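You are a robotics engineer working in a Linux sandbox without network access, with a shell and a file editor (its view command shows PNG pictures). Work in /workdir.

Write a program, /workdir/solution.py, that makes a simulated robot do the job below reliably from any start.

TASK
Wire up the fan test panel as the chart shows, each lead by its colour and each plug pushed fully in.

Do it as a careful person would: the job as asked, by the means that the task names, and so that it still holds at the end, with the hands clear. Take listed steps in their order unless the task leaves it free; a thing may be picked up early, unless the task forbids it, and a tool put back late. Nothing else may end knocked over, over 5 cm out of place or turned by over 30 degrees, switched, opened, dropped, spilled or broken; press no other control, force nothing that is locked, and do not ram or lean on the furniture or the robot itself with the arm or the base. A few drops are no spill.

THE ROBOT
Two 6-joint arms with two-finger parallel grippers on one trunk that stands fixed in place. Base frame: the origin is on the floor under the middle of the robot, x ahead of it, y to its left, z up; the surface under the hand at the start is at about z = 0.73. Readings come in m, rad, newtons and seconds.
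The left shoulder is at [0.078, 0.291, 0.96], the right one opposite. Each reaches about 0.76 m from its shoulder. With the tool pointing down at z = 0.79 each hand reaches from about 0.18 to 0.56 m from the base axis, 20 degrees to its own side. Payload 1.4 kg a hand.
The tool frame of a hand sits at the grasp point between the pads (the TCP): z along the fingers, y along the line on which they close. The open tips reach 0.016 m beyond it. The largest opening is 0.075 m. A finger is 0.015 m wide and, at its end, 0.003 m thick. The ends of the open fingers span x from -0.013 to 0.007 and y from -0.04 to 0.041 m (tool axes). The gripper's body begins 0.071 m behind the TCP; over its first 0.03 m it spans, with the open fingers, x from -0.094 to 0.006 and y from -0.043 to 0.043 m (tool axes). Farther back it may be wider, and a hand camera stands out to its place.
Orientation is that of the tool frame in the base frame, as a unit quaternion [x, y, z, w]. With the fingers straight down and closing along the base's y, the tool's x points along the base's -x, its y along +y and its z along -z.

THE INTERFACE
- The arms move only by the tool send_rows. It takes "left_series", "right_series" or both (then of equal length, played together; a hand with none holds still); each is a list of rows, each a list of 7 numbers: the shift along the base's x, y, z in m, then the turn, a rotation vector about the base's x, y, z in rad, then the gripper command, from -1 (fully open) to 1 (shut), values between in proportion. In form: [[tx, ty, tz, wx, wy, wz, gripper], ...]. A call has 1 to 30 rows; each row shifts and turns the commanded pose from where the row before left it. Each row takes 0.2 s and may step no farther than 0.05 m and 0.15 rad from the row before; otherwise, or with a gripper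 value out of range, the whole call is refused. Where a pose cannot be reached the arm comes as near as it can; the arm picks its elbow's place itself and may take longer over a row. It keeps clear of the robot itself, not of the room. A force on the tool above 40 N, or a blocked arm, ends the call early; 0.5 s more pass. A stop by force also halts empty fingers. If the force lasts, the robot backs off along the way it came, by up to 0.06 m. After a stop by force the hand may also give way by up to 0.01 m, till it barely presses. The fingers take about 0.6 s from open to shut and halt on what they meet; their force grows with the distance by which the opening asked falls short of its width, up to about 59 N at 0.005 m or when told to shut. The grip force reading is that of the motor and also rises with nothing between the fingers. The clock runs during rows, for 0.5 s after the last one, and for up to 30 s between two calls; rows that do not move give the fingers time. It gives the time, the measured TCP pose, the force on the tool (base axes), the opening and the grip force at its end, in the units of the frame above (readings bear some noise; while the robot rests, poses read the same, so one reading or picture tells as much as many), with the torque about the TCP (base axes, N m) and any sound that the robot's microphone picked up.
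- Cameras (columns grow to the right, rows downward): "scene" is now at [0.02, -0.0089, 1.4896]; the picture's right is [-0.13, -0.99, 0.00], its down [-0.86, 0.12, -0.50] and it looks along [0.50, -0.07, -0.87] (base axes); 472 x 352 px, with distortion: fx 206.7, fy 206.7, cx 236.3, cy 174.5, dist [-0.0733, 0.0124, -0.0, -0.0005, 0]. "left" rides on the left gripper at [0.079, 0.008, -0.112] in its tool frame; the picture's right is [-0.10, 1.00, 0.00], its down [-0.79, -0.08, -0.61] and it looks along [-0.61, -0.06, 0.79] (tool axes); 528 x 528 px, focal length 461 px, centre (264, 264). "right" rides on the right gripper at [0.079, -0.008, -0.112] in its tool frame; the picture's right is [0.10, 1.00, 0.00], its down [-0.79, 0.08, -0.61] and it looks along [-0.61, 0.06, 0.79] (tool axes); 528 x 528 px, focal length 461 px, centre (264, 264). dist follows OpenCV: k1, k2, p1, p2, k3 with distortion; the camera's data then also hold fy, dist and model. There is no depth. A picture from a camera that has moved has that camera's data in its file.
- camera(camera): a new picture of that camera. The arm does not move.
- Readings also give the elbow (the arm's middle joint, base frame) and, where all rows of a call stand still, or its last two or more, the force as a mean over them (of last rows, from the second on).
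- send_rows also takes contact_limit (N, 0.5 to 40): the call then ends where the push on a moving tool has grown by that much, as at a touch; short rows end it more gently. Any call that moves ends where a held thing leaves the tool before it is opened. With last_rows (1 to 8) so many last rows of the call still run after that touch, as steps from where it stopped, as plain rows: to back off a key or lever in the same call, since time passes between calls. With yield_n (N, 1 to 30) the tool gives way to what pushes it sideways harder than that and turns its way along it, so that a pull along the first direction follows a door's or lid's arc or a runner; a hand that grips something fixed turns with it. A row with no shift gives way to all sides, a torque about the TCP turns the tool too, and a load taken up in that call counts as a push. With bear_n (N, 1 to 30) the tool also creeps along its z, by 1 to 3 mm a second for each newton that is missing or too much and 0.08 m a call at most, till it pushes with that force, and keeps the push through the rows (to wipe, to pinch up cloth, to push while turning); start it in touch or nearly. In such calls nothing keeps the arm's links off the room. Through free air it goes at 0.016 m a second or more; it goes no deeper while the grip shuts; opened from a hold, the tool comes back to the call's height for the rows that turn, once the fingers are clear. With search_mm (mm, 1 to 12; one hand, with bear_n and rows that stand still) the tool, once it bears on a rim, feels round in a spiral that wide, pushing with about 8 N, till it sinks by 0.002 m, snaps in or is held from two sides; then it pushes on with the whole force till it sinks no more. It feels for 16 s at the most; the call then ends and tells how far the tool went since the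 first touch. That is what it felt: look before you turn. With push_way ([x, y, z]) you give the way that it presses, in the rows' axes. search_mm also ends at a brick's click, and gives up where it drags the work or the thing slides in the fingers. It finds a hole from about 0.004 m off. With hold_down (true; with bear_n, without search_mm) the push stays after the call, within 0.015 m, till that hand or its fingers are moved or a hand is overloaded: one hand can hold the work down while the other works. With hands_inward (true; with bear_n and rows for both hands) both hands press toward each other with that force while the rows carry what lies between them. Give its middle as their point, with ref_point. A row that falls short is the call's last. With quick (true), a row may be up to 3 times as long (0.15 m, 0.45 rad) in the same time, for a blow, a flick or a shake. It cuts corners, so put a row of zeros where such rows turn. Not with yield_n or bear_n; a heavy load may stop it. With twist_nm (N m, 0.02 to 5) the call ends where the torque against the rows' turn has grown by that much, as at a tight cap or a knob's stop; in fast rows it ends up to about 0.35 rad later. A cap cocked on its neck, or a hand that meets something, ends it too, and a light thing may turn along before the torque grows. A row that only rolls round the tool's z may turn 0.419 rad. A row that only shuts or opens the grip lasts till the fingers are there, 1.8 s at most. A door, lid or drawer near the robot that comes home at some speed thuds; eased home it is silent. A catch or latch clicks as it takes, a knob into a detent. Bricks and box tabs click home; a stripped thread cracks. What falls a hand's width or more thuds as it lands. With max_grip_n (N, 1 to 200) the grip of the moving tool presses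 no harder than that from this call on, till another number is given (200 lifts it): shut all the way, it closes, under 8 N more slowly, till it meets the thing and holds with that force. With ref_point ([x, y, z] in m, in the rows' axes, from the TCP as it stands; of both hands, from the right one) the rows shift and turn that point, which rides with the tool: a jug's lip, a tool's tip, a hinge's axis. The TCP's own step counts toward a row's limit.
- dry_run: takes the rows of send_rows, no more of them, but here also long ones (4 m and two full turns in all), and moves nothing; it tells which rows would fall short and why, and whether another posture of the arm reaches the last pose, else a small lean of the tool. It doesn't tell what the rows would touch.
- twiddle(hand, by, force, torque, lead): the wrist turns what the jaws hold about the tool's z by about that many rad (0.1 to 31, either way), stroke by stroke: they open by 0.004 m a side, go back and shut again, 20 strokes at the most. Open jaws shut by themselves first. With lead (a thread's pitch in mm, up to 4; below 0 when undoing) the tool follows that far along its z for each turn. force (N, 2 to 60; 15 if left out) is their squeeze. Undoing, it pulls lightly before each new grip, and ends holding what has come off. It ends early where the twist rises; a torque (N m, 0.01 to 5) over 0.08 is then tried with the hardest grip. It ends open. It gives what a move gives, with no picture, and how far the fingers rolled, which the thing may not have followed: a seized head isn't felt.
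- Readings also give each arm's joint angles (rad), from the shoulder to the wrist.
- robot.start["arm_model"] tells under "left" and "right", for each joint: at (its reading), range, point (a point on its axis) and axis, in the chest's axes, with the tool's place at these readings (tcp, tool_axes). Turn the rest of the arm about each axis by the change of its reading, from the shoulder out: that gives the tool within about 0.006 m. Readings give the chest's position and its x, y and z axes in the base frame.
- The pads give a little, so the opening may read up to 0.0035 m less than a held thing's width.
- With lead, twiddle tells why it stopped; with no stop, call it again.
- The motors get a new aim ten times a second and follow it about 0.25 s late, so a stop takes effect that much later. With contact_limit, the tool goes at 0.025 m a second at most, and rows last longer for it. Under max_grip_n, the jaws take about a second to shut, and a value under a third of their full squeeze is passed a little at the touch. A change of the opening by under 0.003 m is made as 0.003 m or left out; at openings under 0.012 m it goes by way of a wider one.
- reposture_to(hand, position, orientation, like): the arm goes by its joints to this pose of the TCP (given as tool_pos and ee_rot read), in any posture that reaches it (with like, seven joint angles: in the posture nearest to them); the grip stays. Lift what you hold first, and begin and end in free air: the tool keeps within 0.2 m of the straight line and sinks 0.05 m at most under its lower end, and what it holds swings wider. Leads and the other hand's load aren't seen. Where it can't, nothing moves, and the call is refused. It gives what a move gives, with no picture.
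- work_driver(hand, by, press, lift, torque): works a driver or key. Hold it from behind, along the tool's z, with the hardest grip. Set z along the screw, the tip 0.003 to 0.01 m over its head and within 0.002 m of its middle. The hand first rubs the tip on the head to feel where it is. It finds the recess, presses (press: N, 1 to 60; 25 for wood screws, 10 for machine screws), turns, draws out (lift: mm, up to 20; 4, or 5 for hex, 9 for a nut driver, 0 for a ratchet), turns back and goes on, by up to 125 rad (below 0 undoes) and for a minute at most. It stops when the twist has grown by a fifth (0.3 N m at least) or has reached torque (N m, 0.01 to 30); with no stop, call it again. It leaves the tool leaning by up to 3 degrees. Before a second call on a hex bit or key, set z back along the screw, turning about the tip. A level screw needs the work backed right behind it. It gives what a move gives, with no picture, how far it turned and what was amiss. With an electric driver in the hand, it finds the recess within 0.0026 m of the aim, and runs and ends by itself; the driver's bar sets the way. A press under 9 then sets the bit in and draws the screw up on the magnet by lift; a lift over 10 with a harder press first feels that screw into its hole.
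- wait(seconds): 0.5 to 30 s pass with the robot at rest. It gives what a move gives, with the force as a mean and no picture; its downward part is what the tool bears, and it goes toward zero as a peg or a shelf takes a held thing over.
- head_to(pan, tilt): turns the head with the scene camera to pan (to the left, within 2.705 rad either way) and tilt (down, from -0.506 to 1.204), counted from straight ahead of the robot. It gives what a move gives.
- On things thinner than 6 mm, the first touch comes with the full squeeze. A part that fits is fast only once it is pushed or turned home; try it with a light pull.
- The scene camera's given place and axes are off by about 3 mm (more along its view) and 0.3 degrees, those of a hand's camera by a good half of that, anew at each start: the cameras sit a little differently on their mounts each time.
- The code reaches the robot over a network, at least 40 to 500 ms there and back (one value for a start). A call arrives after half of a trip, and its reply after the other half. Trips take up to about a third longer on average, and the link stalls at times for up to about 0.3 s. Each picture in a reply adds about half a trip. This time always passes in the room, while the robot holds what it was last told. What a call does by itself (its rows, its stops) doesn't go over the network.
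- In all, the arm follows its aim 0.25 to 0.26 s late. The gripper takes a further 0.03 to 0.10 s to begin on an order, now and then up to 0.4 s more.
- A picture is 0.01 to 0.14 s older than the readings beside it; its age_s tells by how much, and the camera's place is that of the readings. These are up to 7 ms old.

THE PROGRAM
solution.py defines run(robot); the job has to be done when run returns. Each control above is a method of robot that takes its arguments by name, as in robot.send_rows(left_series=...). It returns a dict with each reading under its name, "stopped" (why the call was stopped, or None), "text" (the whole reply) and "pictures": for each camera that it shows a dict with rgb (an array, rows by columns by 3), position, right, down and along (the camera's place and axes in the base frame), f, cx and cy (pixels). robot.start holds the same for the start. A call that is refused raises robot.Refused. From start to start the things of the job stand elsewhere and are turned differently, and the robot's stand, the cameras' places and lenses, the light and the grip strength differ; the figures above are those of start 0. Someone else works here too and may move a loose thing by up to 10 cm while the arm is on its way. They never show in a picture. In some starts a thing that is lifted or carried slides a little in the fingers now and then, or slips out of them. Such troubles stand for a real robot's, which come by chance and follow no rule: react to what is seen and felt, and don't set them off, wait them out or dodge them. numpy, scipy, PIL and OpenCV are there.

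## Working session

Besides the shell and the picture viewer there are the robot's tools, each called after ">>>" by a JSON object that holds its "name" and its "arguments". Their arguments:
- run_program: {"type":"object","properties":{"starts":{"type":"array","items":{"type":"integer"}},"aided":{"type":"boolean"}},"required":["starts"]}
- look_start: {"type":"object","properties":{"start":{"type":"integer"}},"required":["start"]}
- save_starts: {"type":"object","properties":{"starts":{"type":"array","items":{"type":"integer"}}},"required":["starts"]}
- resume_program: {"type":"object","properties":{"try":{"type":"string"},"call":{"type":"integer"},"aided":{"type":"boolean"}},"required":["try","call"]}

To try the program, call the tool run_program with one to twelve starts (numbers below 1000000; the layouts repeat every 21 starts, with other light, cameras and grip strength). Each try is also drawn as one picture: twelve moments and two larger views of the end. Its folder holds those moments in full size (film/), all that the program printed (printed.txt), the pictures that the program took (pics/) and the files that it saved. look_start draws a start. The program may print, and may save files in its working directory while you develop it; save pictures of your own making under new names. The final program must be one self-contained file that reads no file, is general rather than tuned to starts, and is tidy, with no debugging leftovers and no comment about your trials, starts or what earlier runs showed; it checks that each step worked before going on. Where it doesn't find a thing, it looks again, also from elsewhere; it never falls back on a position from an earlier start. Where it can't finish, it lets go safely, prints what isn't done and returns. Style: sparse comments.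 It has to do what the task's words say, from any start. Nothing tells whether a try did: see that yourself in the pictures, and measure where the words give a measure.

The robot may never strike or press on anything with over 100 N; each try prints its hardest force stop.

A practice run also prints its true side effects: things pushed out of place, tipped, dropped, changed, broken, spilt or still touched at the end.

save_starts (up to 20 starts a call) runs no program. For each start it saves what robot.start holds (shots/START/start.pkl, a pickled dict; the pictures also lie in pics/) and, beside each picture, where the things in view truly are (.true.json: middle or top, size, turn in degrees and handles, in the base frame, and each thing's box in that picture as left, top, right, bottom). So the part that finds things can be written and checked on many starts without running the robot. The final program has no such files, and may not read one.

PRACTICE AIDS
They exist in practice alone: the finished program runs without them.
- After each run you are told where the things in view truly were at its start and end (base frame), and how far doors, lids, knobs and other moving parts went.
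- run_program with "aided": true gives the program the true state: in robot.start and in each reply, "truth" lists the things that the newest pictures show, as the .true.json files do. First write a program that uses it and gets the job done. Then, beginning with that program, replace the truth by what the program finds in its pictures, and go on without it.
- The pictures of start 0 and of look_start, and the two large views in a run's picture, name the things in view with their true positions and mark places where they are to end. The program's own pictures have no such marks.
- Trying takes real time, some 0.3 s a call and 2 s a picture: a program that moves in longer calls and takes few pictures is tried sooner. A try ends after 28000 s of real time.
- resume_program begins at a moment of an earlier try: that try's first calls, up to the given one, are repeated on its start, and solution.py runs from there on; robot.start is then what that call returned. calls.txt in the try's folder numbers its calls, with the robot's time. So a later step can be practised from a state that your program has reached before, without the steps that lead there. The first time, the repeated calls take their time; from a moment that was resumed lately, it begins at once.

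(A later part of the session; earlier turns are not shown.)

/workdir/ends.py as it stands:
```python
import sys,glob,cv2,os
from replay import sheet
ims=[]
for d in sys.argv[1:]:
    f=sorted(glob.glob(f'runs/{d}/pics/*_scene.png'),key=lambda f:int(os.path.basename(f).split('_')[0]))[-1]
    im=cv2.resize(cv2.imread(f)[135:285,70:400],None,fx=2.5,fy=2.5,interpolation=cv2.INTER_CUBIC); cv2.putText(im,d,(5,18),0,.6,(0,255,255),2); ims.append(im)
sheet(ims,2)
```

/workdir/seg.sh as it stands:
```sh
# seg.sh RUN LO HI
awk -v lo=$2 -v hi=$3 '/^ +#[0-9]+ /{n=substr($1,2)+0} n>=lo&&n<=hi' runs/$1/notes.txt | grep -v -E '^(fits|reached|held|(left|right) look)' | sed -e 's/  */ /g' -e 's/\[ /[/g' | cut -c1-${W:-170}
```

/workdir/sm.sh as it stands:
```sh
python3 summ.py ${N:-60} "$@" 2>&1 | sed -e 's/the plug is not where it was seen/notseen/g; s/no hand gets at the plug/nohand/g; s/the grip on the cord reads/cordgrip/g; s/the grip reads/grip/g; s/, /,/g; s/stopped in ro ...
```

>>> {"name": "run_program", "arguments": {"starts": [211,214,217,218,220,222,224,227,229,232,238,241]}}

```text
start 211: the program ran to its end; ended at 792 s after 516 calls; force stops 0; side effects: none; picture: runs/032_start211/film.png
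truly, at the start (base frame, m): yellow test lead middle [0.35, 0.335, 0.733]; yellow test plug middle [0.465, 0.404, 0.736], turned -73.0 degrees; yellow test plug middle [0.484, 0.339, 0.736], turned -73.0 degrees; red test lead middle [0.303, 0.226, 0.733]; red test plug middle [0.433, 0.264, 0.736], turned -88.0 degrees; red test plug middle [0.435, 0.196, 0.736], turned -88.0 degrees; green test lead middle [0.32, 0.12, 0.733]; green test plug middle [0.449, 0.16, 0.736], turned -87.0 degrees; green test plug middle [0.452, 0.092, 0.736], turned -87.0 degrees; black test lead middle [0.263, -0.152, 0.735]; black test plug middle [0.388, -0.104, 0.736], turned -82.0 degrees; black test plug middle [0.397, -0.171, 0.737], turned -83.0 degrees; white test lead middle [0.284, -0.173, 0.735]; white test plug middle [0.416, -0.138, 0.736], turned -89.0 degrees; white test plug middle [0.413, -0.207, 0.737], turned -92.0 degrees; blue test lead middle [0.304, -0.221, 0.734]
truly, at the end (base frame, m): yellow test lead middle [0.364, -0.03, 0.751]; yellow test plug middle [0.486, 0.065, 0.772], turned -90.0 degrees; yellow test plug middle [0.486, -0.125, 0.772], turned -90.0 degrees; red test lead middle [0.359, 0.2, 0.75]; red test plug middle [0.486, 0.255, 0.772], turned -90.0 degrees; red test plug middle [0.486, 0.145, 0.772], turned -90.0 degrees; green test lead middle [0.415, -0.105, 0.758]; green test plug middle [0.486, 0.025, 0.772], turned -90.0 degrees; green test plug middle [0.486, -0.165, 0.772], turned -90.0 degrees; black test lead middle [0.437, -0.242, 0.748]; black test plug middle [0.486, -0.245, 0.772], turned -88.0 degrees; black test plug middle [0.486, -0.355, 0.772], turned -91.0 degrees; white test lead middle [0.451, -0.063, 0.753];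 white test plug middle [0.486, 0.105, 0.772], turned -89.0 degrees; white test plug middle [0.486, -0.085, 0.772], turned -93.0 degrees; blue test lead middle [0.419, 0.095, 0.759]
All leads are wired.

start 214: the program ran to its end; ended at 783 s after 396 calls; force stops 3, the hardest at 40 N; side effects: none; picture: runs/032_start214/film.png
truly, at the start (base frame, m): yellow test lead middle [0.266, 0.446, 0.734]; yellow test plug middle [0.401, 0.449, 0.736], turned -102.0 degrees; yellow test plug middle [0.384, 0.38, 0.736], turned -103.0 degrees; red test lead middle [0.336, 0.348, 0.733]; red test plug middle [0.463, 0.309, 0.736], turned -123.0 degrees; red test plug middle [0.431, 0.248, 0.736], turned -123.0 degrees; green test lead middle [0.343, 0.19, 0.733]; green test plug middle [0.478, 0.193, 0.736], turned -103.0 degrees; green test plug middle [0.462, 0.127, 0.736], turned -103.0 degrees; black test lead middle [0.339, 0.081, 0.733]; black test plug middle [0.473, 0.063, 0.736], turned -112.0 degrees; black test plug middle [0.447, 0.0, 0.736], turned -112.0 degrees; white test lead middle [0.314, -0.094, 0.734]; white test plug middle [0.433, -0.046, 0.736], turned -85.0 degrees; white test plug middle [0.453, -0.106, 0.737], turned -86.0 degrees; blue test lead middle [0.328, -0.132, 0.733]
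truly, at the end (base frame, m): yellow test lead middle [0.446, 0.045, 0.764]; yellow test plug middle [0.536, 0.165, 0.772], turned -89.0 degrees; yellow test plug middle [0.536, -0.025, 0.772], turned 90.0 degrees; red test lead middle [0.409, 0.297, 0.751]; red test plug middle [0.536, 0.355, 0.772], turned -90.0 degrees; red test plug middle [0.536, 0.245, 0.772], turned -90.0 degrees; green test lead middle [0.418, 0.048, 0.749]; green test plug middle [0.536, 0.125, 0.772], turned -90.0 degrees; green test plug middle [0.536, -0.065, 0.772], turned -91.0 degrees; black test lead middle [0.409, -0.197, 0.75]; black test plug middle [0.536, -0.145, 0.772], turned -90.0 degrees; black test plug middle [0.536, -0.255, 0.772], turned -90.0 degrees; white test lead middle [0.42, 0.086, 0.747]; white test plug middle [0.536, 0.205, 0.772], turned -89.0 degrees; white test plug middle [0.536, 0.015, 0.772], turned -90.0 degrees; blue test lead middle [0.456, 0.189, 0.764]
All leads are wired.

start 217: the program ran to its end; ended at 714 s after 489 calls; force stops 1, the hardest at 40 N; side effects: none; picture: runs/032_start217/film.png
truly, at the start (base frame, m): yellow test lead middle [0.313, 0.553, 0.733]; yellow test plug middle [0.435, 0.496, 0.736], turned -100.0 degrees; red test lead middle [0.262, 0.395, 0.733]; red test plug middle [0.394, 0.432, 0.736], turned -86.0 degrees; red test plug middle [0.391, 0.375, 0.736], turned -86.0 degrees; green test lead middle [0.354, 0.33, 0.733]; green test plug middle [0.483, 0.29, 0.736], turned -121.0 degrees; green test plug middle [0.447, 0.232, 0.736], turned -122.0 degrees; black test lead middle [0.333, 0.068, 0.733]; black test plug middle [0.466, 0.093, 0.736], turned -94.0 degrees; black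 test plug middle [0.461, 0.025, 0.736], turned -94.0 degrees; white test lead middle [0.336, 0.027, 0.734]; white test plug middle [0.466, 0.062, 0.736], turned -90.0 degrees; white test plug middle [0.466, -0.006, 0.736], turned -90.0 degrees; blue test lead middle [0.305, -0.073, 0.733]; blue test plug middle [0.436, -0.04, 0.736], turned -90.0 degrees
truly, at the end (base frame, m): yellow test lead middle [0.442, 0.16, 0.758]; yellow test plug middle [0.536, 0.265, 0.772], turned -90.0 degrees; yellow test plug middle [0.536, 0.075, 0.772], turned 89.0 degrees; red test lead middle [0.409, 0.397, 0.749]; red test plug middle [0.536, 0.455, 0.772], turned -90.0 degrees; red test plug middle [0.536, 0.345, 0.772], turned -90.0 degrees; green test lead middle [0.419, 0.153, 0.753]; green test plug middle [0.536, 0.225, 0.772], turned -90.0 degrees; green test plug middle [0.536, 0.035, 0.772], turned -90.0 degrees; black test lead middle [0.409, -0.097, 0.75]; black test plug middle [0.536, -0.045, 0.772], turned -90.0 degrees; black test plug middle [0.536, -0.155, 0.772], turned -90.0 degrees; white test lead middle [0.417, 0.193, 0.749]; white test plug middle [0.536, 0.305, 0.772], turned -90.0 degrees; white test plug middle [0.536, 0.115, 0.772], turned -90.0 degrees; blue test lead middle [0.424, 0.281, 0.756]
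All leads are wired.

start 218: the program ran to its end; ended at 693 s after 494 calls; force stops 4, the hardest at 40 N; side effects: none; picture: runs/032_start218/film.png
truly, at the start (base frame, m): yellow test lead middle [0.33, 0.394, 0.734]; yellow test plug middle [0.439, 0.475, 0.736], turned -67.0 degrees; yellow test plug middle [0.462, 0.415, 0.736], turned -67.0 degrees; red test lead middle [0.321, 0.335, 0.734]; red test plug middle [0.455, 0.316, 0.736], turned -109.0 degrees; red test plug middle [0.428, 0.255, 0.736], turned -114.0 degrees; green test lead middle [0.247, 0.116, 0.733]; green test plug middle [0.382, 0.114, 0.736], turned -106.0 degrees; green test plug middle [0.363, 0.048, 0.737], turned -106.0 degrees; black test lead middle [0.358, 0.039, 0.733]; black test plug middle [0.472, 0.111, 0.736], turned -72.0 degrees; black test plug middle [0.493, 0.046, 0.736], turned -72.0 degrees; white test lead middle [0.356, -0.097, 0.733]; white test plug middle [0.479, -0.042, 0.736], turned -80.0 degrees; white test plug middle [0.49, -0.109, 0.736], turned -80.0 degrees; blue test lead middle [0.286, -0.253, 0.733]
truly, at the end (base frame, m): yellow test lead middle [0.446, 0.089, 0.76]; yellow test plug middle [0.536, 0.165, 0.772], turned -90.0 degrees; yellow test plug middle [0.536, -0.025, 0.772], turned 89.0 degrees; red test lead middle [0.451, 0.229, 0.756]; red test plug middle [0.536, 0.355, 0.772], turned -89.0 degrees; red test plug middle [0.536, 0.245, 0.772], turned -90.0 degrees; green test lead middle [0.415, 0.027, 0.749]; green test plug middle [0.536, 0.125, 0.772], turned -90.0 degrees; green test plug middle [0.536, -0.065, 0.772], turned -90.0 degrees; black test lead middle [0.445, -0.144, 0.746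]; black test plug middle [0.536, -0.145, 0.772], turned -90.0 degrees; black test plug middle [0.536, -0.255, 0.772], turned -90.0 degrees; white test lead middle [0.415, 0.108, 0.748]; white test plug middle [0.536, 0.205, 0.772], turned -90.0 degrees; white test plug middle [0.536, 0.015, 0.772], turned -90.0 degrees; blue test lead middle [0.449, 0.191, 0.764]
All leads are wired.

start 220: the program ran to its end; ended at 638 s after 439 calls; force stops 0; side effects: none; picture: runs/032_start220/film.png
truly, at the start (base frame, m): yellow test lead middle [0.308, 0.44, 0.733]; yellow test plug middle [0.443, 0.441, 0.736], turned -104.0 degrees; yellow test plug middle [0.426, 0.375, 0.736], turned -104.0 degrees; red test lead middle [0.317, 0.209, 0.733]; red test plug middle [0.403, 0.313, 0.736], turned -54.0 degrees; red test plug middle [0.442, 0.258, 0.736], turned -54.0 degrees; green test lead middle [0.292, 0.136, 0.734]; green test plug middle [0.419, 0.183, 0.737], turned -82.0 degrees; green test plug middle [0.426, 0.116, 0.736], turned -85.0 degrees; black test lead middle [0.275, -0.049, 0.734]; black test plug middle [0.385, -0.001, 0.736], turned -93.0 degrees; black test plug middle [0.423, -0.071, 0.736], turned -86.0 degrees; white test lead middle [0.254, -0.065, 0.733]; white test plug middle [0.386, -0.037, 0.736], turned -92.0 degrees; white test plug middle [0.383, -0.105, 0.736], turned -92.0 degrees; blue test lead middle [0.275, -0.162, 0.733]
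truly, at the end (base frame, m): yellow test lead middle [0.392, 0.054, 0.762]; yellow test plug middle [0.486, 0.165, 0.772], turned -90.0 degrees; yellow test plug middle [0.486, -0.025, 0.772], turned 91.0 degrees; red test lead middle [0.382, 0.269, 0.764]; red test plug middle [0.486, 0.355, 0.772], turned -90.0 degrees; red test plug middle [0.486, 0.245, 0.772], turned -90.0 degrees; green test lead middle [0.364, 0.029, 0.751]; green test plug middle [0.486, 0.125, 0.772], turned -90.0 degrees; green test plug middle [0.486, -0.065, 0.772], turned -90.0 degrees; black test lead middle [0.406, -0.135, 0.756]; black test plug middle [0.486, -0.145, 0.772], turned 90.0 degrees; black test plug middle [0.486, -0.255, 0.772], turned 89.0 degrees; white test lead middle [0.395, 0.057, 0.75]; white test plug middle [0.486, 0.205, 0.772], turned -89.0 degrees; white test plug middle [0.486, 0.015, 0.772], turned -90.0 degrees; blue test lead middle [0.406, 0.186, 0.758]
All leads are wired.

start 222: the program ran to its end; ended at 650 s after 432 calls; force stops 5, the hardest at 40 N; side effects: none; picture: runs/032_start222/film.png
truly, at the start (base frame, m): yellow test lead middle [0.318, 0.306, 0.733]; yellow test plug middle [0.403, 0.366, 0.736], turned -93.0 degrees; yellow test plug middle [0.481, 0.293, 0.736], turned -83.0 degrees; red test lead middle [0.336, 0.292, 0.734]; red test plug middle [0.466, 0.328, 0.736], turned -90.0 degrees; red test plug middle [0.467, 0.26, 0.736], turned -90.0 degrees; green test lead middle [0.272, 0.165, 0.733]; green test plug middle [0.407, 0.174, 0.736], turned -101.0 degrees; green test plug middle [0.394, 0.111, 0.736], turned -97.0 degrees; black test lead middle [0.352, 0.051, 0.733]; black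 test plug middle [0.473, 0.111, 0.736], turned -75.0 degrees; black test plug middle [0.486, 0.045, 0.736], turned -78.0 degrees; white test lead middle [0.339, -0.113, 0.733]; white test plug middle [0.448, -0.032, 0.736], turned -75.0 degrees; white test plug middle [0.47, -0.097, 0.736], turned -63.0 degrees; blue test lead middle [0.269, -0.136, 0.734]
truly, at the end (base frame, m): yellow test lead middle [0.452, 0.087, 0.762]; yellow test plug middle [0.536, 0.165, 0.772], turned -90.0 degrees; yellow test plug middle [0.536, -0.025, 0.772], turned 89.0 degrees; red test lead middle [0.457, 0.226, 0.756]; red test plug middle [0.536, 0.355, 0.772], turned -89.0 degrees; red test plug middle [0.536, 0.245, 0.772], turned -90.0 degrees; green test lead middle [0.431, 0.072, 0.751]; green test plug middle [0.536, 0.125, 0.772], turned -90.0 degrees; green test plug middle [0.536, -0.065, 0.772], turned -91.0 degrees; black test lead middle [0.409, -0.198, 0.75]; black test plug middle [0.536, -0.145, 0.772], turned -90.0 degrees; black test plug middle [0.536, -0.255, 0.772], turned -90.0 degrees; white test lead middle [0.417, 0.103, 0.746]; white test plug middle [0.536, 0.205, 0.772], turned -90.0 degrees; white test plug middle [0.536, 0.015, 0.772], turned -90.0 degrees; blue test lead middle [0.434, 0.158, 0.755]
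All leads are wired.

start 224: the program ran to its end; ended at 844 s after 503 calls; force stops 4, the hardest at 40 N; side effects: none; picture: runs/032_start224/film.png
truly, at the start (base frame, m): yellow test lead middle [0.397, 0.452, 0.733]; yellow test plug middle [0.532, 0.463, 0.736], turned -71.0 degrees; red test lead middle [0.352, 0.296, 0.733]; red test plug middle [0.446, 0.393, 0.736], turned -59.0 degrees; red test plug middle [0.481, 0.334, 0.736], turned -59.0 degrees; green test lead middle [0.294, 0.239, 0.734]; green test plug middle [0.425, 0.273, 0.736], turned -90.0 degrees; green test plug middle [0.424, 0.205, 0.736], turned -90.0 degrees; black test lead middle [0.329, 0.017, 0.733]; black test plug middle [0.418, 0.12, 0.736], turned -55.0 degrees; black test plug middle [0.455, 0.062, 0.736], turned -56.0 degrees; white test lead middle [0.286, -0.054, 0.735]; white test plug middle [0.412, 0.005, 0.737], turned -71.0 degrees; white test plug middle [0.415, -0.061, 0.737], turned -75.0 degrees; blue test lead middle [0.363, -0.131, 0.733]; blue test plug middle [0.499, -0.125, 0.736], turned -97.0 degrees
truly, at the end (base frame, m): yellow test lead middle [0.435, 0.118, 0.758]; yellow test plug middle [0.536, 0.215, 0.772], turned -90.0 degrees; yellow test plug middle [0.536, 0.025, 0.772], turned 90.0 degrees; red test lead middle [0.409, 0.347, 0.751]; red test plug middle [0.536, 0.405, 0.772], turned -90.0 degrees; red test plug middle [0.536, 0.295, 0.772], turned -90.0 degrees; green test lead middle [0.417, 0.097, 0.751]; green test plug middle [0.536, 0.175, 0.772], turned -90.0 degrees; green test plug middle [0.536, -0.015, 0.772], turned -91.0 degrees; black test lead middle [0.41, -0.146, 0.748]; black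 test plug middle [0.536, -0.095, 0.772], turned -90.0 degrees; black test plug middle [0.536, -0.205, 0.772], turned -90.0 degrees; white test lead middle [0.42, 0.135, 0.749]; white test plug middle [0.536, 0.255, 0.772], turned -89.0 degrees; white test plug middle [0.536, 0.065, 0.772], turned -90.0 degrees; blue test lead middle [0.428, 0.248, 0.757]
All leads are wired.

start 227: the program ran to its end; ended at 1060 s after 670 calls; force stops 2, the hardest at 40 N; side effects: none; picture: runs/032_start227/film.png
truly, at the start (base frame, m): yellow test lead middle [0.417, 0.486, 0.733]; yellow test plug middle [0.552, 0.488, 0.736], turned -104.0 degrees; yellow test plug middle [0.536, 0.422, 0.736], turned -104.0 degrees; red test lead middle [0.3, 0.238, 0.734]; red test plug middle [0.408, 0.315, 0.736], turned -71.0 degrees; red test plug middle [0.436, 0.253, 0.736], turned -70.0 degrees; green test lead middle [0.286, 0.187, 0.734]; green test plug middle [0.422, 0.199, 0.737], turned -99.0 degrees; green test plug middle [0.408, 0.133, 0.737], turned -98.0 degrees; black test lead middle [0.32, 0.103, 0.734]; black test plug middle [0.453, 0.083, 0.736], turned -114.0 degrees; black test plug middle [0.426, 0.021, 0.736], turned -114.0 degrees; white test lead middle [0.34, -0.11, 0.734]; white test plug middle [0.455, -0.04, 0.736], turned -73.0 degrees; white test plug middle [0.474, -0.105, 0.736], turned -77.0 degrees; blue test lead middle [0.327, -0.186, 0.734]
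truly, at the end (base frame, m): yellow test lead middle [0.435, 0.065, 0.759]; yellow test plug middle [0.536, 0.165, 0.772], turned -90.0 degrees; yellow test plug middle [0.536, -0.025, 0.772], turned 89.0 degrees; red test lead middle [0.422, 0.307, 0.754]; red test plug middle [0.536, 0.355, 0.772], turned 90.0 degrees; red test plug middle [0.536, 0.245, 0.772], turned 90.0 degrees; green test lead middle [0.441, 0.036, 0.755]; green test plug middle [0.536, 0.125, 0.772], turned 91.0 degrees; green test plug middle [0.536, -0.065, 0.772], turned 89.0 degrees; black test lead middle [0.497, -0.109, 0.771]; black test plug middle [0.536, -0.145, 0.772], turned -91.0 degrees; black test plug middle [0.536, -0.255, 0.772], turned -91.0 degrees; white test lead middle [0.416, 0.097, 0.748]; white test plug middle [0.536, 0.205, 0.772], turned -90.0 degrees; white test plug middle [0.536, 0.015, 0.772], turned -90.0 degrees; blue test lead middle [0.491, 0.129, 0.775]
All leads are wired.

start 229: the program ran to its end; ended at 661 s after 467 calls; force stops 1, the hardest at 40 N; side effects: none; picture: runs/032_start229/film.png
truly, at the start (base frame, m): yellow test lead middle [0.269, 0.593, 0.733]; yellow test plug middle [0.387, 0.528, 0.736], turned -104.0 degrees; red test lead middle [0.316, 0.444, 0.733]; red test plug middle [0.447, 0.473, 0.736], turned -92.0 degrees; red test plug middle [0.445, 0.405, 0.736], turned -92.0 degrees; green test lead middle [0.302, 0.349, 0.733]; green test plug middle [0.437, 0.343, 0.736], turned -107.0 degrees; green test plug middle [0.417, 0.278, 0.736], turned -107.0 degrees; black test lead middle [0.294, 0.171, 0.733]; black test plug middle [0.423, 0.213, 0.736], turned -87.0 degrees; black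 test plug middle [0.426, 0.145, 0.736], turned -87.0 degrees; white test lead middle [0.288, 0.051, 0.733]; white test plug middle [0.412, 0.106, 0.736], turned -81.0 degrees; white test plug middle [0.423, 0.038, 0.736], turned -81.0 degrees; blue test lead middle [0.37, -0.064, 0.733]; blue test plug middle [0.499, -0.026, 0.736], turned -88.0 degrees
truly, at the end (base frame, m): yellow test lead middle [0.44, 0.207, 0.759]; yellow test plug middle [0.536, 0.315, 0.772], turned -89.0 degrees; yellow test plug middle [0.536, 0.125, 0.772], turned 89.0 degrees; red test lead middle [0.409, 0.449, 0.749]; red test plug middle [0.536, 0.505, 0.772], turned -90.0 degrees; red test plug middle [0.536, 0.395, 0.772], turned -90.0 degrees; green test lead middle [0.418, 0.201, 0.751]; green test plug middle [0.536, 0.275, 0.772], turned -90.0 degrees; green test plug middle [0.536, 0.085, 0.772], turned -90.0 degrees; black test lead middle [0.409, -0.047, 0.75]; black test plug middle [0.536, 0.005, 0.772], turned -90.0 degrees; black test plug middle [0.536, -0.105, 0.772], turned -90.0 degrees; white test lead middle [0.418, 0.239, 0.75]; white test plug middle [0.536, 0.355, 0.772], turned -90.0 degrees; white test plug middle [0.536, 0.165, 0.772], turned -90.0 degrees; blue test lead middle [0.423, 0.334, 0.753]
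All leads are wired.

start 232: the program ran to its end; ended at 1003 s after 574 calls; force stops 4, the hardest at 42 N; side effects: none; picture: runs/032_start232/film.png
truly, at the start (base frame, m): yellow test lead middle [0.35, 0.335, 0.733]; yellow test plug middle [0.465, 0.404, 0.736], turned -73.0 degrees; yellow test plug middle [0.484, 0.339, 0.736], turned -73.0 degrees; red test lead middle [0.303, 0.226, 0.733]; red test plug middle [0.433, 0.264, 0.736], turned -88.0 degrees; red test plug middle [0.435, 0.196, 0.736], turned -88.0 degrees; green test lead middle [0.32, 0.12, 0.733]; green test plug middle [0.449, 0.16, 0.736], turned -87.0 degrees; green test plug middle [0.452, 0.092, 0.736], turned -87.0 degrees; black test lead middle [0.263, -0.152, 0.735]; black test plug middle [0.388, -0.104, 0.736], turned -82.0 degrees; black test plug middle [0.397, -0.171, 0.737], turned -83.0 degrees; white test lead middle [0.284, -0.173, 0.735]; white test plug middle [0.416, -0.138, 0.736], turned -89.0 degrees; white test plug middle [0.413, -0.207, 0.737], turned -92.0 degrees; blue test lead middle [0.304, -0.221, 0.734]
truly, at the end (base frame, m): yellow test lead middle [0.364, -0.028, 0.749]; yellow test plug middle [0.486, 0.065, 0.772], turned -90.0 degrees; yellow test plug middle [0.486, -0.125, 0.772], turned -90.0 degrees; red test lead middle [0.359, 0.201, 0.75]; red test plug middle [0.486, 0.255, 0.772], turned -90.0 degrees; red test plug middle [0.486, 0.145, 0.772], turned -90.0 degrees; green test lead middle [0.375, -0.067, 0.755]; green test plug middle [0.486, -0.165, 0.772], turned -90.0 degrees; green test plug middle [0.486, 0.025, 0.772], turned 57.0 degrees; black test lead middle [0.413, -0.232, 0.752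]; black test plug middle [0.486, -0.245, 0.772], turned -91.0 degrees; black test plug middle [0.486, -0.355, 0.772], turned -90.0 degrees; white test lead middle [0.427, -0.053, 0.757]; white test plug middle [0.486, 0.105, 0.772], turned -90.0 degrees; white test plug middle [0.486, -0.085, 0.772], turned -89.0 degrees; blue test lead middle [0.388, 0.084, 0.769]
All leads are wired.

start 238: the program ran to its end; ended at 736 s after 547 calls; force stops 0; side effects: none; picture: runs/032_start238/film.png
truly, at the start (base frame, m): yellow test lead middle [0.313, 0.553, 0.733]; yellow test plug middle [0.435, 0.496, 0.736], turned -100.0 degrees; red test lead middle [0.262, 0.395, 0.733]; red test plug middle [0.394, 0.432, 0.736], turned -86.0 degrees; red test plug middle [0.391, 0.375, 0.736], turned -86.0 degrees; green test lead middle [0.354, 0.33, 0.733]; green test plug middle [0.483, 0.29, 0.736], turned -121.0 degrees; green test plug middle [0.447, 0.232, 0.736], turned -122.0 degrees; black test lead middle [0.333, 0.068, 0.733]; black test plug middle [0.466, 0.093, 0.736], turned -94.0 degrees; black test plug middle [0.461, 0.025, 0.736], turned -94.0 degrees; white test lead middle [0.336, 0.027, 0.734]; white test plug middle [0.466, 0.062, 0.736], turned -90.0 degrees; white test plug middle [0.466, -0.006, 0.736], turned -90.0 degrees; blue test lead middle [0.305, -0.073, 0.733]; blue test plug middle [0.436, -0.04, 0.736], turned -90.0 degrees
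truly, at the end (base frame, m): yellow test lead middle [0.44, 0.159, 0.761]; yellow test plug middle [0.536, 0.265, 0.772], turned -90.0 degrees; yellow test plug middle [0.536, 0.075, 0.772], turned 90.0 degrees; red test lead middle [0.409, 0.398, 0.75]; red test plug middle [0.536, 0.455, 0.772], turned -90.0 degrees; red test plug middle [0.536, 0.345, 0.772], turned -90.0 degrees; green test lead middle [0.417, 0.149, 0.752]; green test plug middle [0.536, 0.225, 0.772], turned -90.0 degrees; green test plug middle [0.536, 0.035, 0.772], turned -91.0 degrees; black test lead middle [0.423, -0.116, 0.755]; black test plug middle [0.536, -0.045, 0.772], turned -89.0 degrees; black test plug middle [0.536, -0.155, 0.772], turned -90.0 degrees; white test lead middle [0.421, 0.188, 0.746]; white test plug middle [0.536, 0.305, 0.772], turned -90.0 degrees; white test plug middle [0.536, 0.115, 0.772], turned -90.0 degrees; blue test lead middle [0.459, 0.286, 0.762]
All leads are wired.

start 241: the program ran to its end; ended at 708 s after 464 calls; force stops 0; side effects: none; picture: runs/032_start241/film.png
truly, at the start (base frame, m): yellow test lead middle [0.308, 0.44, 0.733]; yellow test plug middle [0.443, 0.441, 0.736], turned -104.0 degrees; yellow test plug middle [0.426, 0.375, 0.736], turned -104.0 degrees; red test lead middle [0.317, 0.209, 0.733]; red test plug middle [0.403, 0.313, 0.736], turned -54.0 degrees; red test plug middle [0.442, 0.258, 0.736], turned -54.0 degrees; green test lead middle [0.292, 0.136, 0.734]; green test plug middle [0.419, 0.183, 0.737], turned -82.0 degrees; green test plug middle [0.426, 0.116, 0.736], turned -85.0 degrees; black test lead middle [0.275, -0.049, 0.734]; black test plug middle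 [0.385, -0.001, 0.736], turned -93.0 degrees; black test plug middle [0.423, -0.071, 0.736], turned -86.0 degrees; white test lead middle [0.254, -0.065, 0.733]; white test plug middle [0.386, -0.037, 0.736], turned -92.0 degrees; white test plug middle [0.383, -0.105, 0.736], turned -92.0 degrees; blue test lead middle [0.275, -0.162, 0.733]
truly, at the end (base frame, m): yellow test lead middle [0.392, 0.057, 0.768]; yellow test plug middle [0.486, 0.165, 0.772], turned -90.0 degrees; yellow test plug middle [0.486, -0.025, 0.772], turned -36.0 degrees; red test lead middle [0.365, 0.29, 0.748]; red test plug middle [0.486, 0.355, 0.772], turned -90.0 degrees; red test plug middle [0.486, 0.245, 0.772], turned -90.0 degrees; green test lead middle [0.371, 0.01, 0.763]; green test plug middle [0.486, 0.125, 0.772], turned -90.0 degrees; green test plug middle [0.486, -0.065, 0.772], turned -90.0 degrees; black test lead middle [0.412, -0.136, 0.756]; black test plug middle [0.486, -0.145, 0.772], turned 90.0 degrees; black test plug middle [0.486, -0.255, 0.772], turned 90.0 degrees; white test lead middle [0.399, 0.055, 0.75]; white test plug middle [0.486, 0.205, 0.772], turned -89.0 degrees; white test plug middle [0.486, 0.015, 0.772], turned -90.0 degrees; blue test lead middle [0.406, 0.187, 0.756]
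All leads are wired.
```

```bash
cd /workdir && python3 ends.py $(cd runs; ls -d 032_*) && N=1100 sh sm.sh $(cd runs; ls -d 032_*) 2>&1 | cut -c1-1100; grep -l FAULT runs/032_*/notes.txt
```

```text
032_start211 white black green red blue orange yellow ::  #15 white[-70,-87] t s =>1|#56 white[-70,-158] !grip 0.0 mm|#69 white[-80,-167]C moveC[-70,0]|#85 white[-51,-27] t s =>LOW|#111 black[-77,-106] t s =>B|#136 black[-80,24]C move[-110,-400] !the lead is caught|#159 black[-84,25] t s s s =>RUN|#188 green[-37,210] t =>3|#210 green[-37,148]C moveC[-90,140]|#227 green[-115,192] t s =>HIGH|#255 red[-52,247] t s =>IN|#282 red[-54,315] t s =>L|#303 blue[-112,-241] hoist[-100,5] t s =>COM|#341 blue[-113,-153]C moveC[-90,80]|#358 blue[-163,151] t s =>N|#385 orange[-43,-355] t s =>AUX|#411 orange[-28,-427] t s =>A|#438 yellow[-5,395] t s =>MID|#472 yellow[-112,332] t s =>2 20
032_start214 black white green red yellow blue orange ::  #15 black[-90,-55] t s =>B|#36 black[-67,16] t s s =>RUN|#60 white[-104,-94] t s =>1|#89 white[-91,-158] t s =>LOW|#114 green[-74,74] t s =>HIGH|#142 green[-55,148]C moveC[-70,60]|#158 green[-46,75] t s =>3|#182 red[-75,252] t s =>L|#201 red[-107,191] t =>IN|#220 yellow[-136,399] t s =>2|#241 yellow[-156,332] t =>MID|#267 blue[-117,-286] hoist[-100,-115] t =>COM|#311 blue[-92,-236] t s =>N|#342 orange[-111,-345] t =>AUX|#361 orange[-134,-414] t s =>A 16
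032_start217 white black green red yellow blue orange ::  #15 white[-70,-88] t s =>1|#36 white[-73,-161] t s =>LOW|#59 black[-76,-117] t s =>B|#83 black[-72,-52] t s =>RUN|#112 green[-91,75] t =>HIGH|#135 green[-40,150]C moveC[-70,60]|#153 green[-60,43] t s =>3|#177 red[-144,224] !FORCEl|#185 red[-143,283]C moveC[-170,320]|#201 red[-166,326] t s =>L|#240 red[-123,190] t s =>IN|#265 yellow[-89,410] t s =>2|#292 yellow[-97,337] t s =>MID|#331 blue[-100,-258]C moveC[-90,-120]|#350 blue[-85,-93] hoist[-100,145] t s =>COM|#385 blue[-168,10] t s =>N|#419 orange[10,-395] t s =>AUX|#449 orange[-24,-453] t s =>A 19
032_start218 black red white green yellow blue orange ::  #15 black[-44,0] t s s =>B|#40 black[-77,66] t s s =>RUN|#67 red[-82,262] t s =>L|#91 red[-108,200] t s =>IN|#118 white[-59,-89] t s =>1|#152 white[-59,-175] t s =>LOW|#182 green[-148,-166] t s =>HIGH|#205 green[-159,80] slid slid !the pin is not where it seems to be|#228 green[-89,90] t s =>3|#262 yellow[-100,433] t s s =>2|#291 yellow[-75,359] t s s =>MID|#325 blue[-122,-264] hoist[-100,-55] t t s =>COM|#383 blue[-176,-184] t s =>N|#421 orange[9,-441] t s =>A|#445 orange[-29,-384] t =>AUX 16
032_start220 red white blue black orange green yellow ::  #15 red[-86,271] t =>L|#38 red[-41,209] t s =>IN|#59 white[-100,-87] t s =>1|#85 white[-103,-162] t s =>LOW|#120 blue[-84,-258] t s =>COM|#145 blue[-92,-192] t s =>N|#173 black[-91,-84] t s s =>B|#198 black[-20,-71] t =>RUN|#222 orange[55,-391] t s =>AUX|#245 orange[48,-456] t s =>A|#272 green[-61,68]C moveC[-70,-20]|#289 green[-62,-20] t s =>HIGH|#320 green[-73,145]C moveC[-90,-20]|#336 green[-83,-7] t s =>3|#364 yellow[-45,390] t s =>2|#387 yellow[-55,310]C !the lead is caught|#404 yellow[-97,319] t s =>MID 18
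032_start222 black white green yellow red blue orange ::  #15 black[-50,-2] t s =>B|#45 black[-78,49] t s =>RUN|#74 white[-88,-78] t =>1|#99 white[-54,-165] t s =>LOW|#120 green[-142,59] t s =>HIGH|#145 green[-106,161] t =>3|#164 yellow[-133,315] t s =>2|#193 yellow[-56,229]C moveC[-70,20]|#211 yellow[-53,-7] t =>MID|#245 red[-53,224] t s =>IN|#264 red[-94,260] t s =>L|#286 blue[-144,-181] hoist[-100,-135] t s s s =>COM|#332 blue[-81,-28]C moveC[-150,140]|#351 blue[-167,195] t s =>N|#377 orange[-52,-388] t s =>AUX|#397 orange[-15,-452] t s =>A 17
032_start224 black white green yellow red blue orange ::  #15 black[-84,-30] t s =>B|#37 black[-125,29] t s =>RUN|#68 white[-128,-94] t s =>1|#92 white[-125,-165] t s =>LOW|#132 green[-112,105] t s =>HIGH|#159 green[-111,182] t s =>3|#186 yellow[-30,433] t s =>2|#214 yellow[-18,346] slid t s =>MID|#246 red[-57,241] t s =>IN|#272 red[-90,297] t s =>L|#298 blue[-56,-292] hoist[-100,-115] move[-70,-140]|#328 blue[-68,-139] t s s s =>COM|#361 blue[-62,-226]C moveC[-130,0]|#380 blue[-137,-48]C moveC[-110,160]|#396 blue[-123,82]C moveC[-110,160]|#413 blue[-107,162] t s =>N|#438 orange[-149,-317] t s =>AUX|#466 orange[-151,-384] t s =>A 19
032_start227 black white green yellow red blue orange ::  #15 black[-111,-35] t s =>B|#38 black[-83,49] t s =>RUN|#69 white[-82,-86] t s =>1 !no loose white plug was found !no loose white plug was found hoist[-100,15] t s =>1|#203 white[-88,84]C moveC[-70,0]|#220 white[-65,-2] t s =>LOW|#242 green[-49,-178]C moveC[-70,-100] !the lead is caught|#260 green[-146,170]C moveC[-90,240]|#280 green[-75,194] hoist[-100,-65] t =>3|#317 green[-205,20] t s =>HIGH|#346 yellow[16,436] t s =>2|#371 yellow[-31,356] t s =>MID|#398 red[-155,200] t s =>L|#419 red[-149,131] t s =>IN|#447 blue[-90,-296]C moveC[-90,-140]|#463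 blue[-80,-136] hoist[-100,-95] t slid t s =>COM|#540 blue[-121,-37]C moveC[-130,60]|#560 blue[-183,66] slid t s =>N|#604 orange[-169,-335] t s s s =>AUX|#630 orange[-169,-411] t s s s =>A 20
032_start229 red black white green yellow blue orange ::  #15 red[-89,273] t s =>L|#42 red[-91,204] t s =>IN|#64 black[-110,-55] t s =>B|#89 black[-118,17] t s =>RUN|#114 white[-125,-92] t s =>1|#144 white[-120,-163] t s =>LOW|#167 green[-120,74] t t =>HIGH|#216 green[-91,157] t s =>3|#239 yellow[-132,394] slid t s =>2|#263 yellow[-151,329] t s =>MID|#299 blue[-37,-226] hoist[-100,245] t s =>N|#343 blue[-117,118]C moveC[-110,40]|#360 blue[-90,13] t s =>COM|#391 orange[-130,-345] t s =>AUX|#423 orange[-136,-421] t s =>A 16
032_start232 white black green red yellow blue orange ::  #15 white[-70,-87] t s =>1|#54 white[-71,-158] t s =>LOW|#77 black[-79,-115] t s =>B|#101 black[-17,16] t s =>RUN|#128 green[-34,143] !FORCEr|#142 green[-36,213]C moveC[-90,20]|#161 green[-71,25] slid !the plug has turned in the fingers|#178 green[-16,83]C !cordgrip 0.0 mm|#192 green[-25,68]C moveC[-70,-20]|#211 green[-47,-40] slid t s =>HIGH|#238 green[-91,102] t s =>3|#260 red[-52,247] t s =>IN|#283 red[-53,315] t s =>L|#305 yellow[-4,395] t t s =>MID|#347 yellow[-120,329] t s s s s s s =>2|#385 blue[-73,-219] hoist[-100,5] t s =>COM|#422 blue[-147,-50]C !notseen|#435 blue[-147,-109] !notseen|#447 blue[-151,-105]C moveC[-70,-40]|#464 blue[-108,-59]C moveC[-110,140]|#483 blue[-135,164] t s =>N|#510 orange[-43,-354] t s =>AUX|#536 orange[-28,-428] t s s s =>A 24
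032_start238 white black green red yellow blue orange ::  #15 white[-70,-88] t =>1|#34 white[-73,-162] t =>LOW|#57 black[-70,-58] t s =>RUN|#90 black[-78,-106] t s =>B|#123 green[-91,75] t =>HIGH|#152 green[-41,151]C !stopped in row 10 (left hand): the held thing le|#168 green[-53,188] !grip 0.0 mm|#178 green[-70,205]C moveC[-150,160]|#194 green[-130,183] t s =>3|#215 red[-145,224] t s =>IN|#244 red[-138,305] t =>L|#264 yellow[-91,411] t s =>2|#290 yellow[-96,338] t s =>MID|#329 blue[-100,-256] hoist[-100,-135] t slid t s =>COM|#396 blue[-109,-175] t s =>N|#426 orange[10,-396] slid t slid !the pin is not where it seems to be|#474 orange[-95,-139] t s =>AUX|#507 orange[-36,-436] t s =>A 19
032_start241 red white blue black orange green yellow ::  #15 red[-86,271] t s =>L|#36 red[-41,209] t s =>IN|#58 white[-100,-87] t =>1|#81 white[-103,-162] t s =>LOW|#104 blue[-84,-258] t =>COM|#128 blue[-91,-192] t s =>N|#154 black[-92,-81] slid t s =>B|#177 black[-36,-55] t s =>RUN|#202 orange[54,-390] t =>AUX|#231 orange[49,-455] t s =>A|#257 green[-61,67]C moveC[-70,-20]|#274 green[-60,-21] t slid t s =>HIGH|#312 green[-70,145]C moveC[-110,0]|#328 green[-99,9] t slid t =>3|#363 yellow[-45,390] t =>2|#387 yellow[-55,309]C moveC[-70,0] !the lead is caught|#410 yellow[-26,323]C moveC[-110,240]|#426 yellow[-110,257] t =>MID 19
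```

View /workdir/v/a.png

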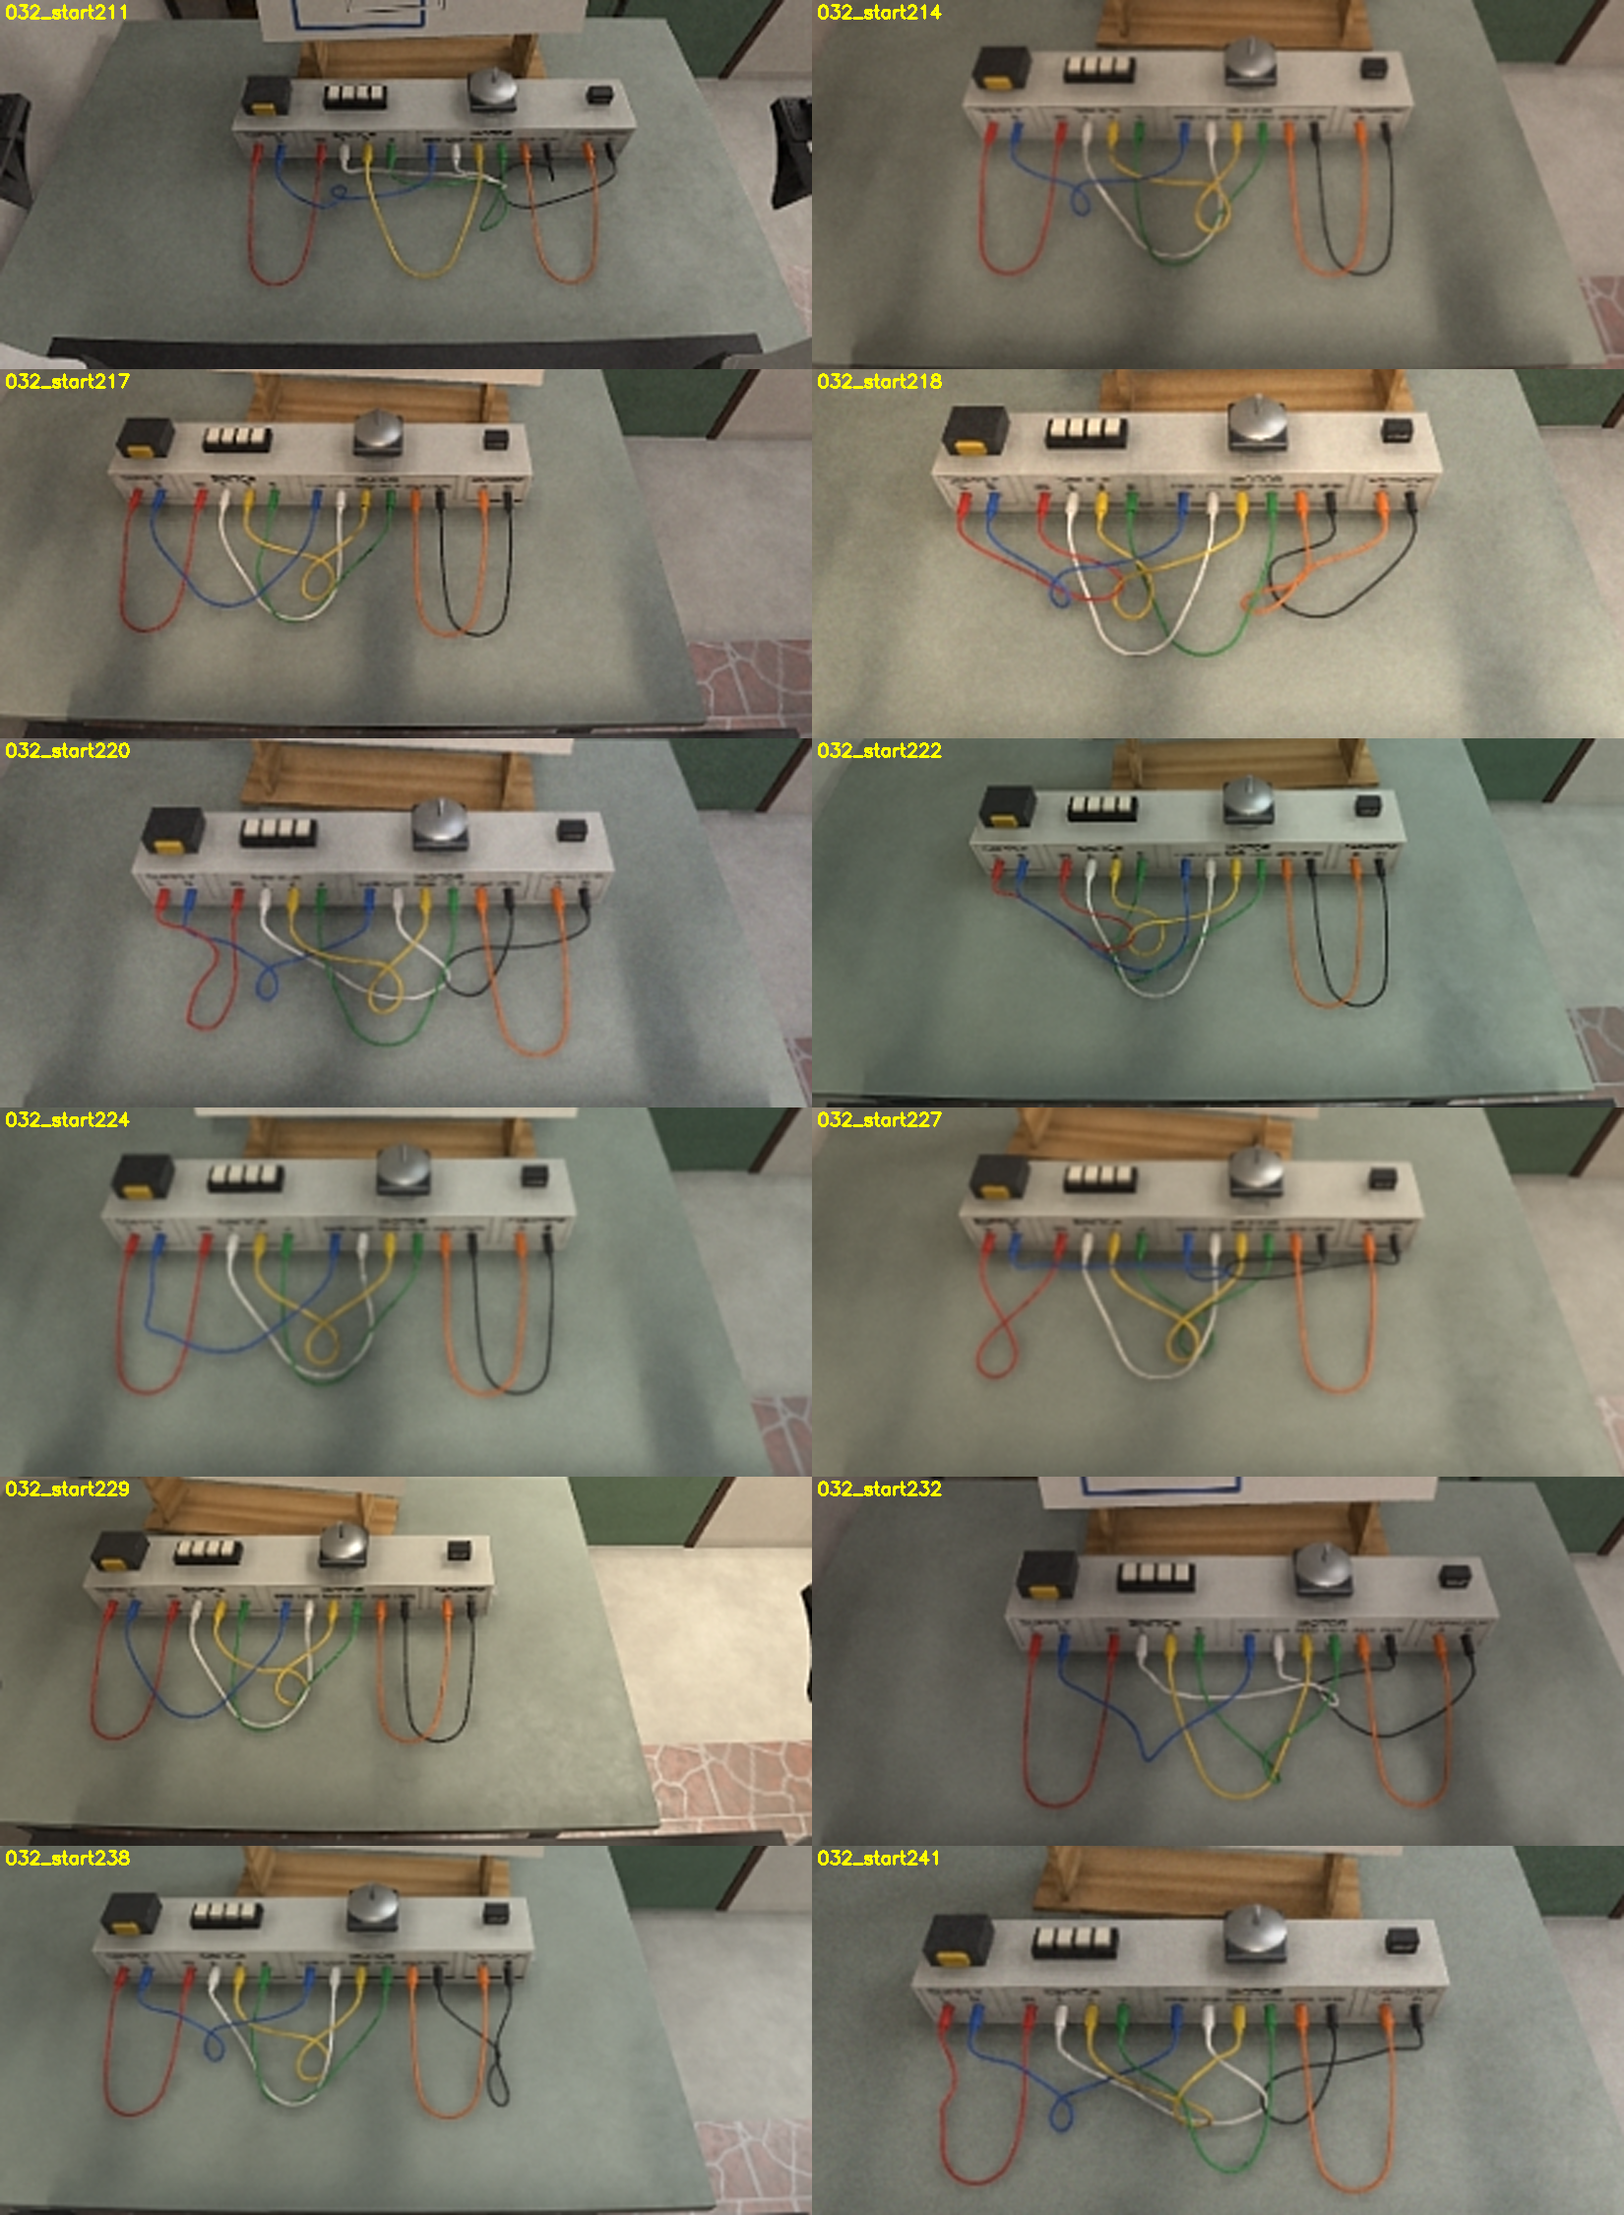

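```bash
cd /workdir && W=170 sh seg.sh 032_start217 177 182; W=170 sh seg.sh 032_start232 128 136
```

```text
 #177 camera t=None 
found red [-157.66 281.48 6.34 4.01 1. ] [-158.86 219.72 6.15 16.46 1. ]
PLAN red [-144.48 223.97 5.98] 16.456 IN try 0 cover 0.467
HOLD left 0.593 0.000 None
 #178 send_rows t=270.5 
 left at [-178.08 214.77 39.05] lag [-3.27 7.2 0.52 -0.86 -1.21 3.6 ] F [-2.1 1. 2.1] w 26.200 
 #179 camera t=None 
hover 1.000 [-0.96 -0.59 0.52] -0.420 tilt -0.000
 #180 send_rows t=272.2 stopped in row 2 (left hand): the force on the tool passed its limit at 40 N (the readings are from after the stop); the commanded pose is now the
TROUBLE stopped in row 2 (left hand): the force on the tool passed its limit at 40 N (the readings are from after the stop); the commanded pose is now the measured one []
 #181 reposture_to t=273.0 
 left at [-178.88 213.72 18.42] lag [1.48 0.1 -0.12 -0.06 1.75 0.07] F [-0.7 0.8 1.3] w 26.200 
SETBACK stopped in row 2 (left hand): the force on the tool passed its limit at 40 N (the readings are from after the stop); the commanded pose is now the measured one
 #182 send_rows t=274.2 
 left at [-178.76 214.16 18.59] lag [0.21 0.34 0.23 0.11 -2.12 1.03] F [-0.2 1.5 0.8] w 23.200 
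 #128 camera t=None 
found green [-51.99 209.89 6.05 2.56 1. ] [-49.28 142.04 6.32 2.55 0.85]
PLAN green [-34.3 142.71 6.26] 2.553 HIGH try 0 cover 0.333
HOLD right 0.593 0.600 None
 #129 send_rows t=209.6 
 left at [-234.86 504.11 285.92] lag [-12.04 17.13 -25.35 15.27 -10.24 -12.07] F [-2.8 -3.2 -3.2] w 75.100 
 #130 send_rows t=213.8 
 right at [-64.86 131.55 42.03] lag [-4.6 21.42 4.29 -10.22 2.14 -5.22] F [0.4 0.1 2.4] w 32.600 
 #131 camera t=None 
hover 0.987 [-1.11 1.7 0.24] -0.859 tilt -0.000
 #132 send_rows t=215.9 
 right at [-64.98 134.94 18.78] lag [-1.17 24.42 -0.36 -1.71 7.7 -0. ] F [-0.9 0. 1.4] w 32.600 
 #133 send_rows t=217.1 
 right at [-65.32 135.86 18.82] lag [-2.38 24.33 -0.75 1.03 14.75 1.99] F [0.9 0.7 3.3] w 12.200 
 #134 send_rows t=218.8 
 right at [-84.68 137.86 67.69] lag [5.1 -59.56 -17. 79.91 18.69 7.49] F [6.6 5.2 -14.4] w 12.200 
 #135 camera t=None 
 #136 send_rows t=221.2 stopped in row 4 (right hand): the force on the tool passed its limit at 42 N (the readings are from after the stop); the commanded pose is now th
TROUBLE stopped in row 4 (right hand): the force on the tool passed its limit at 42 N (the readings are from after the stop); the commanded pose is now the measured one [
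```

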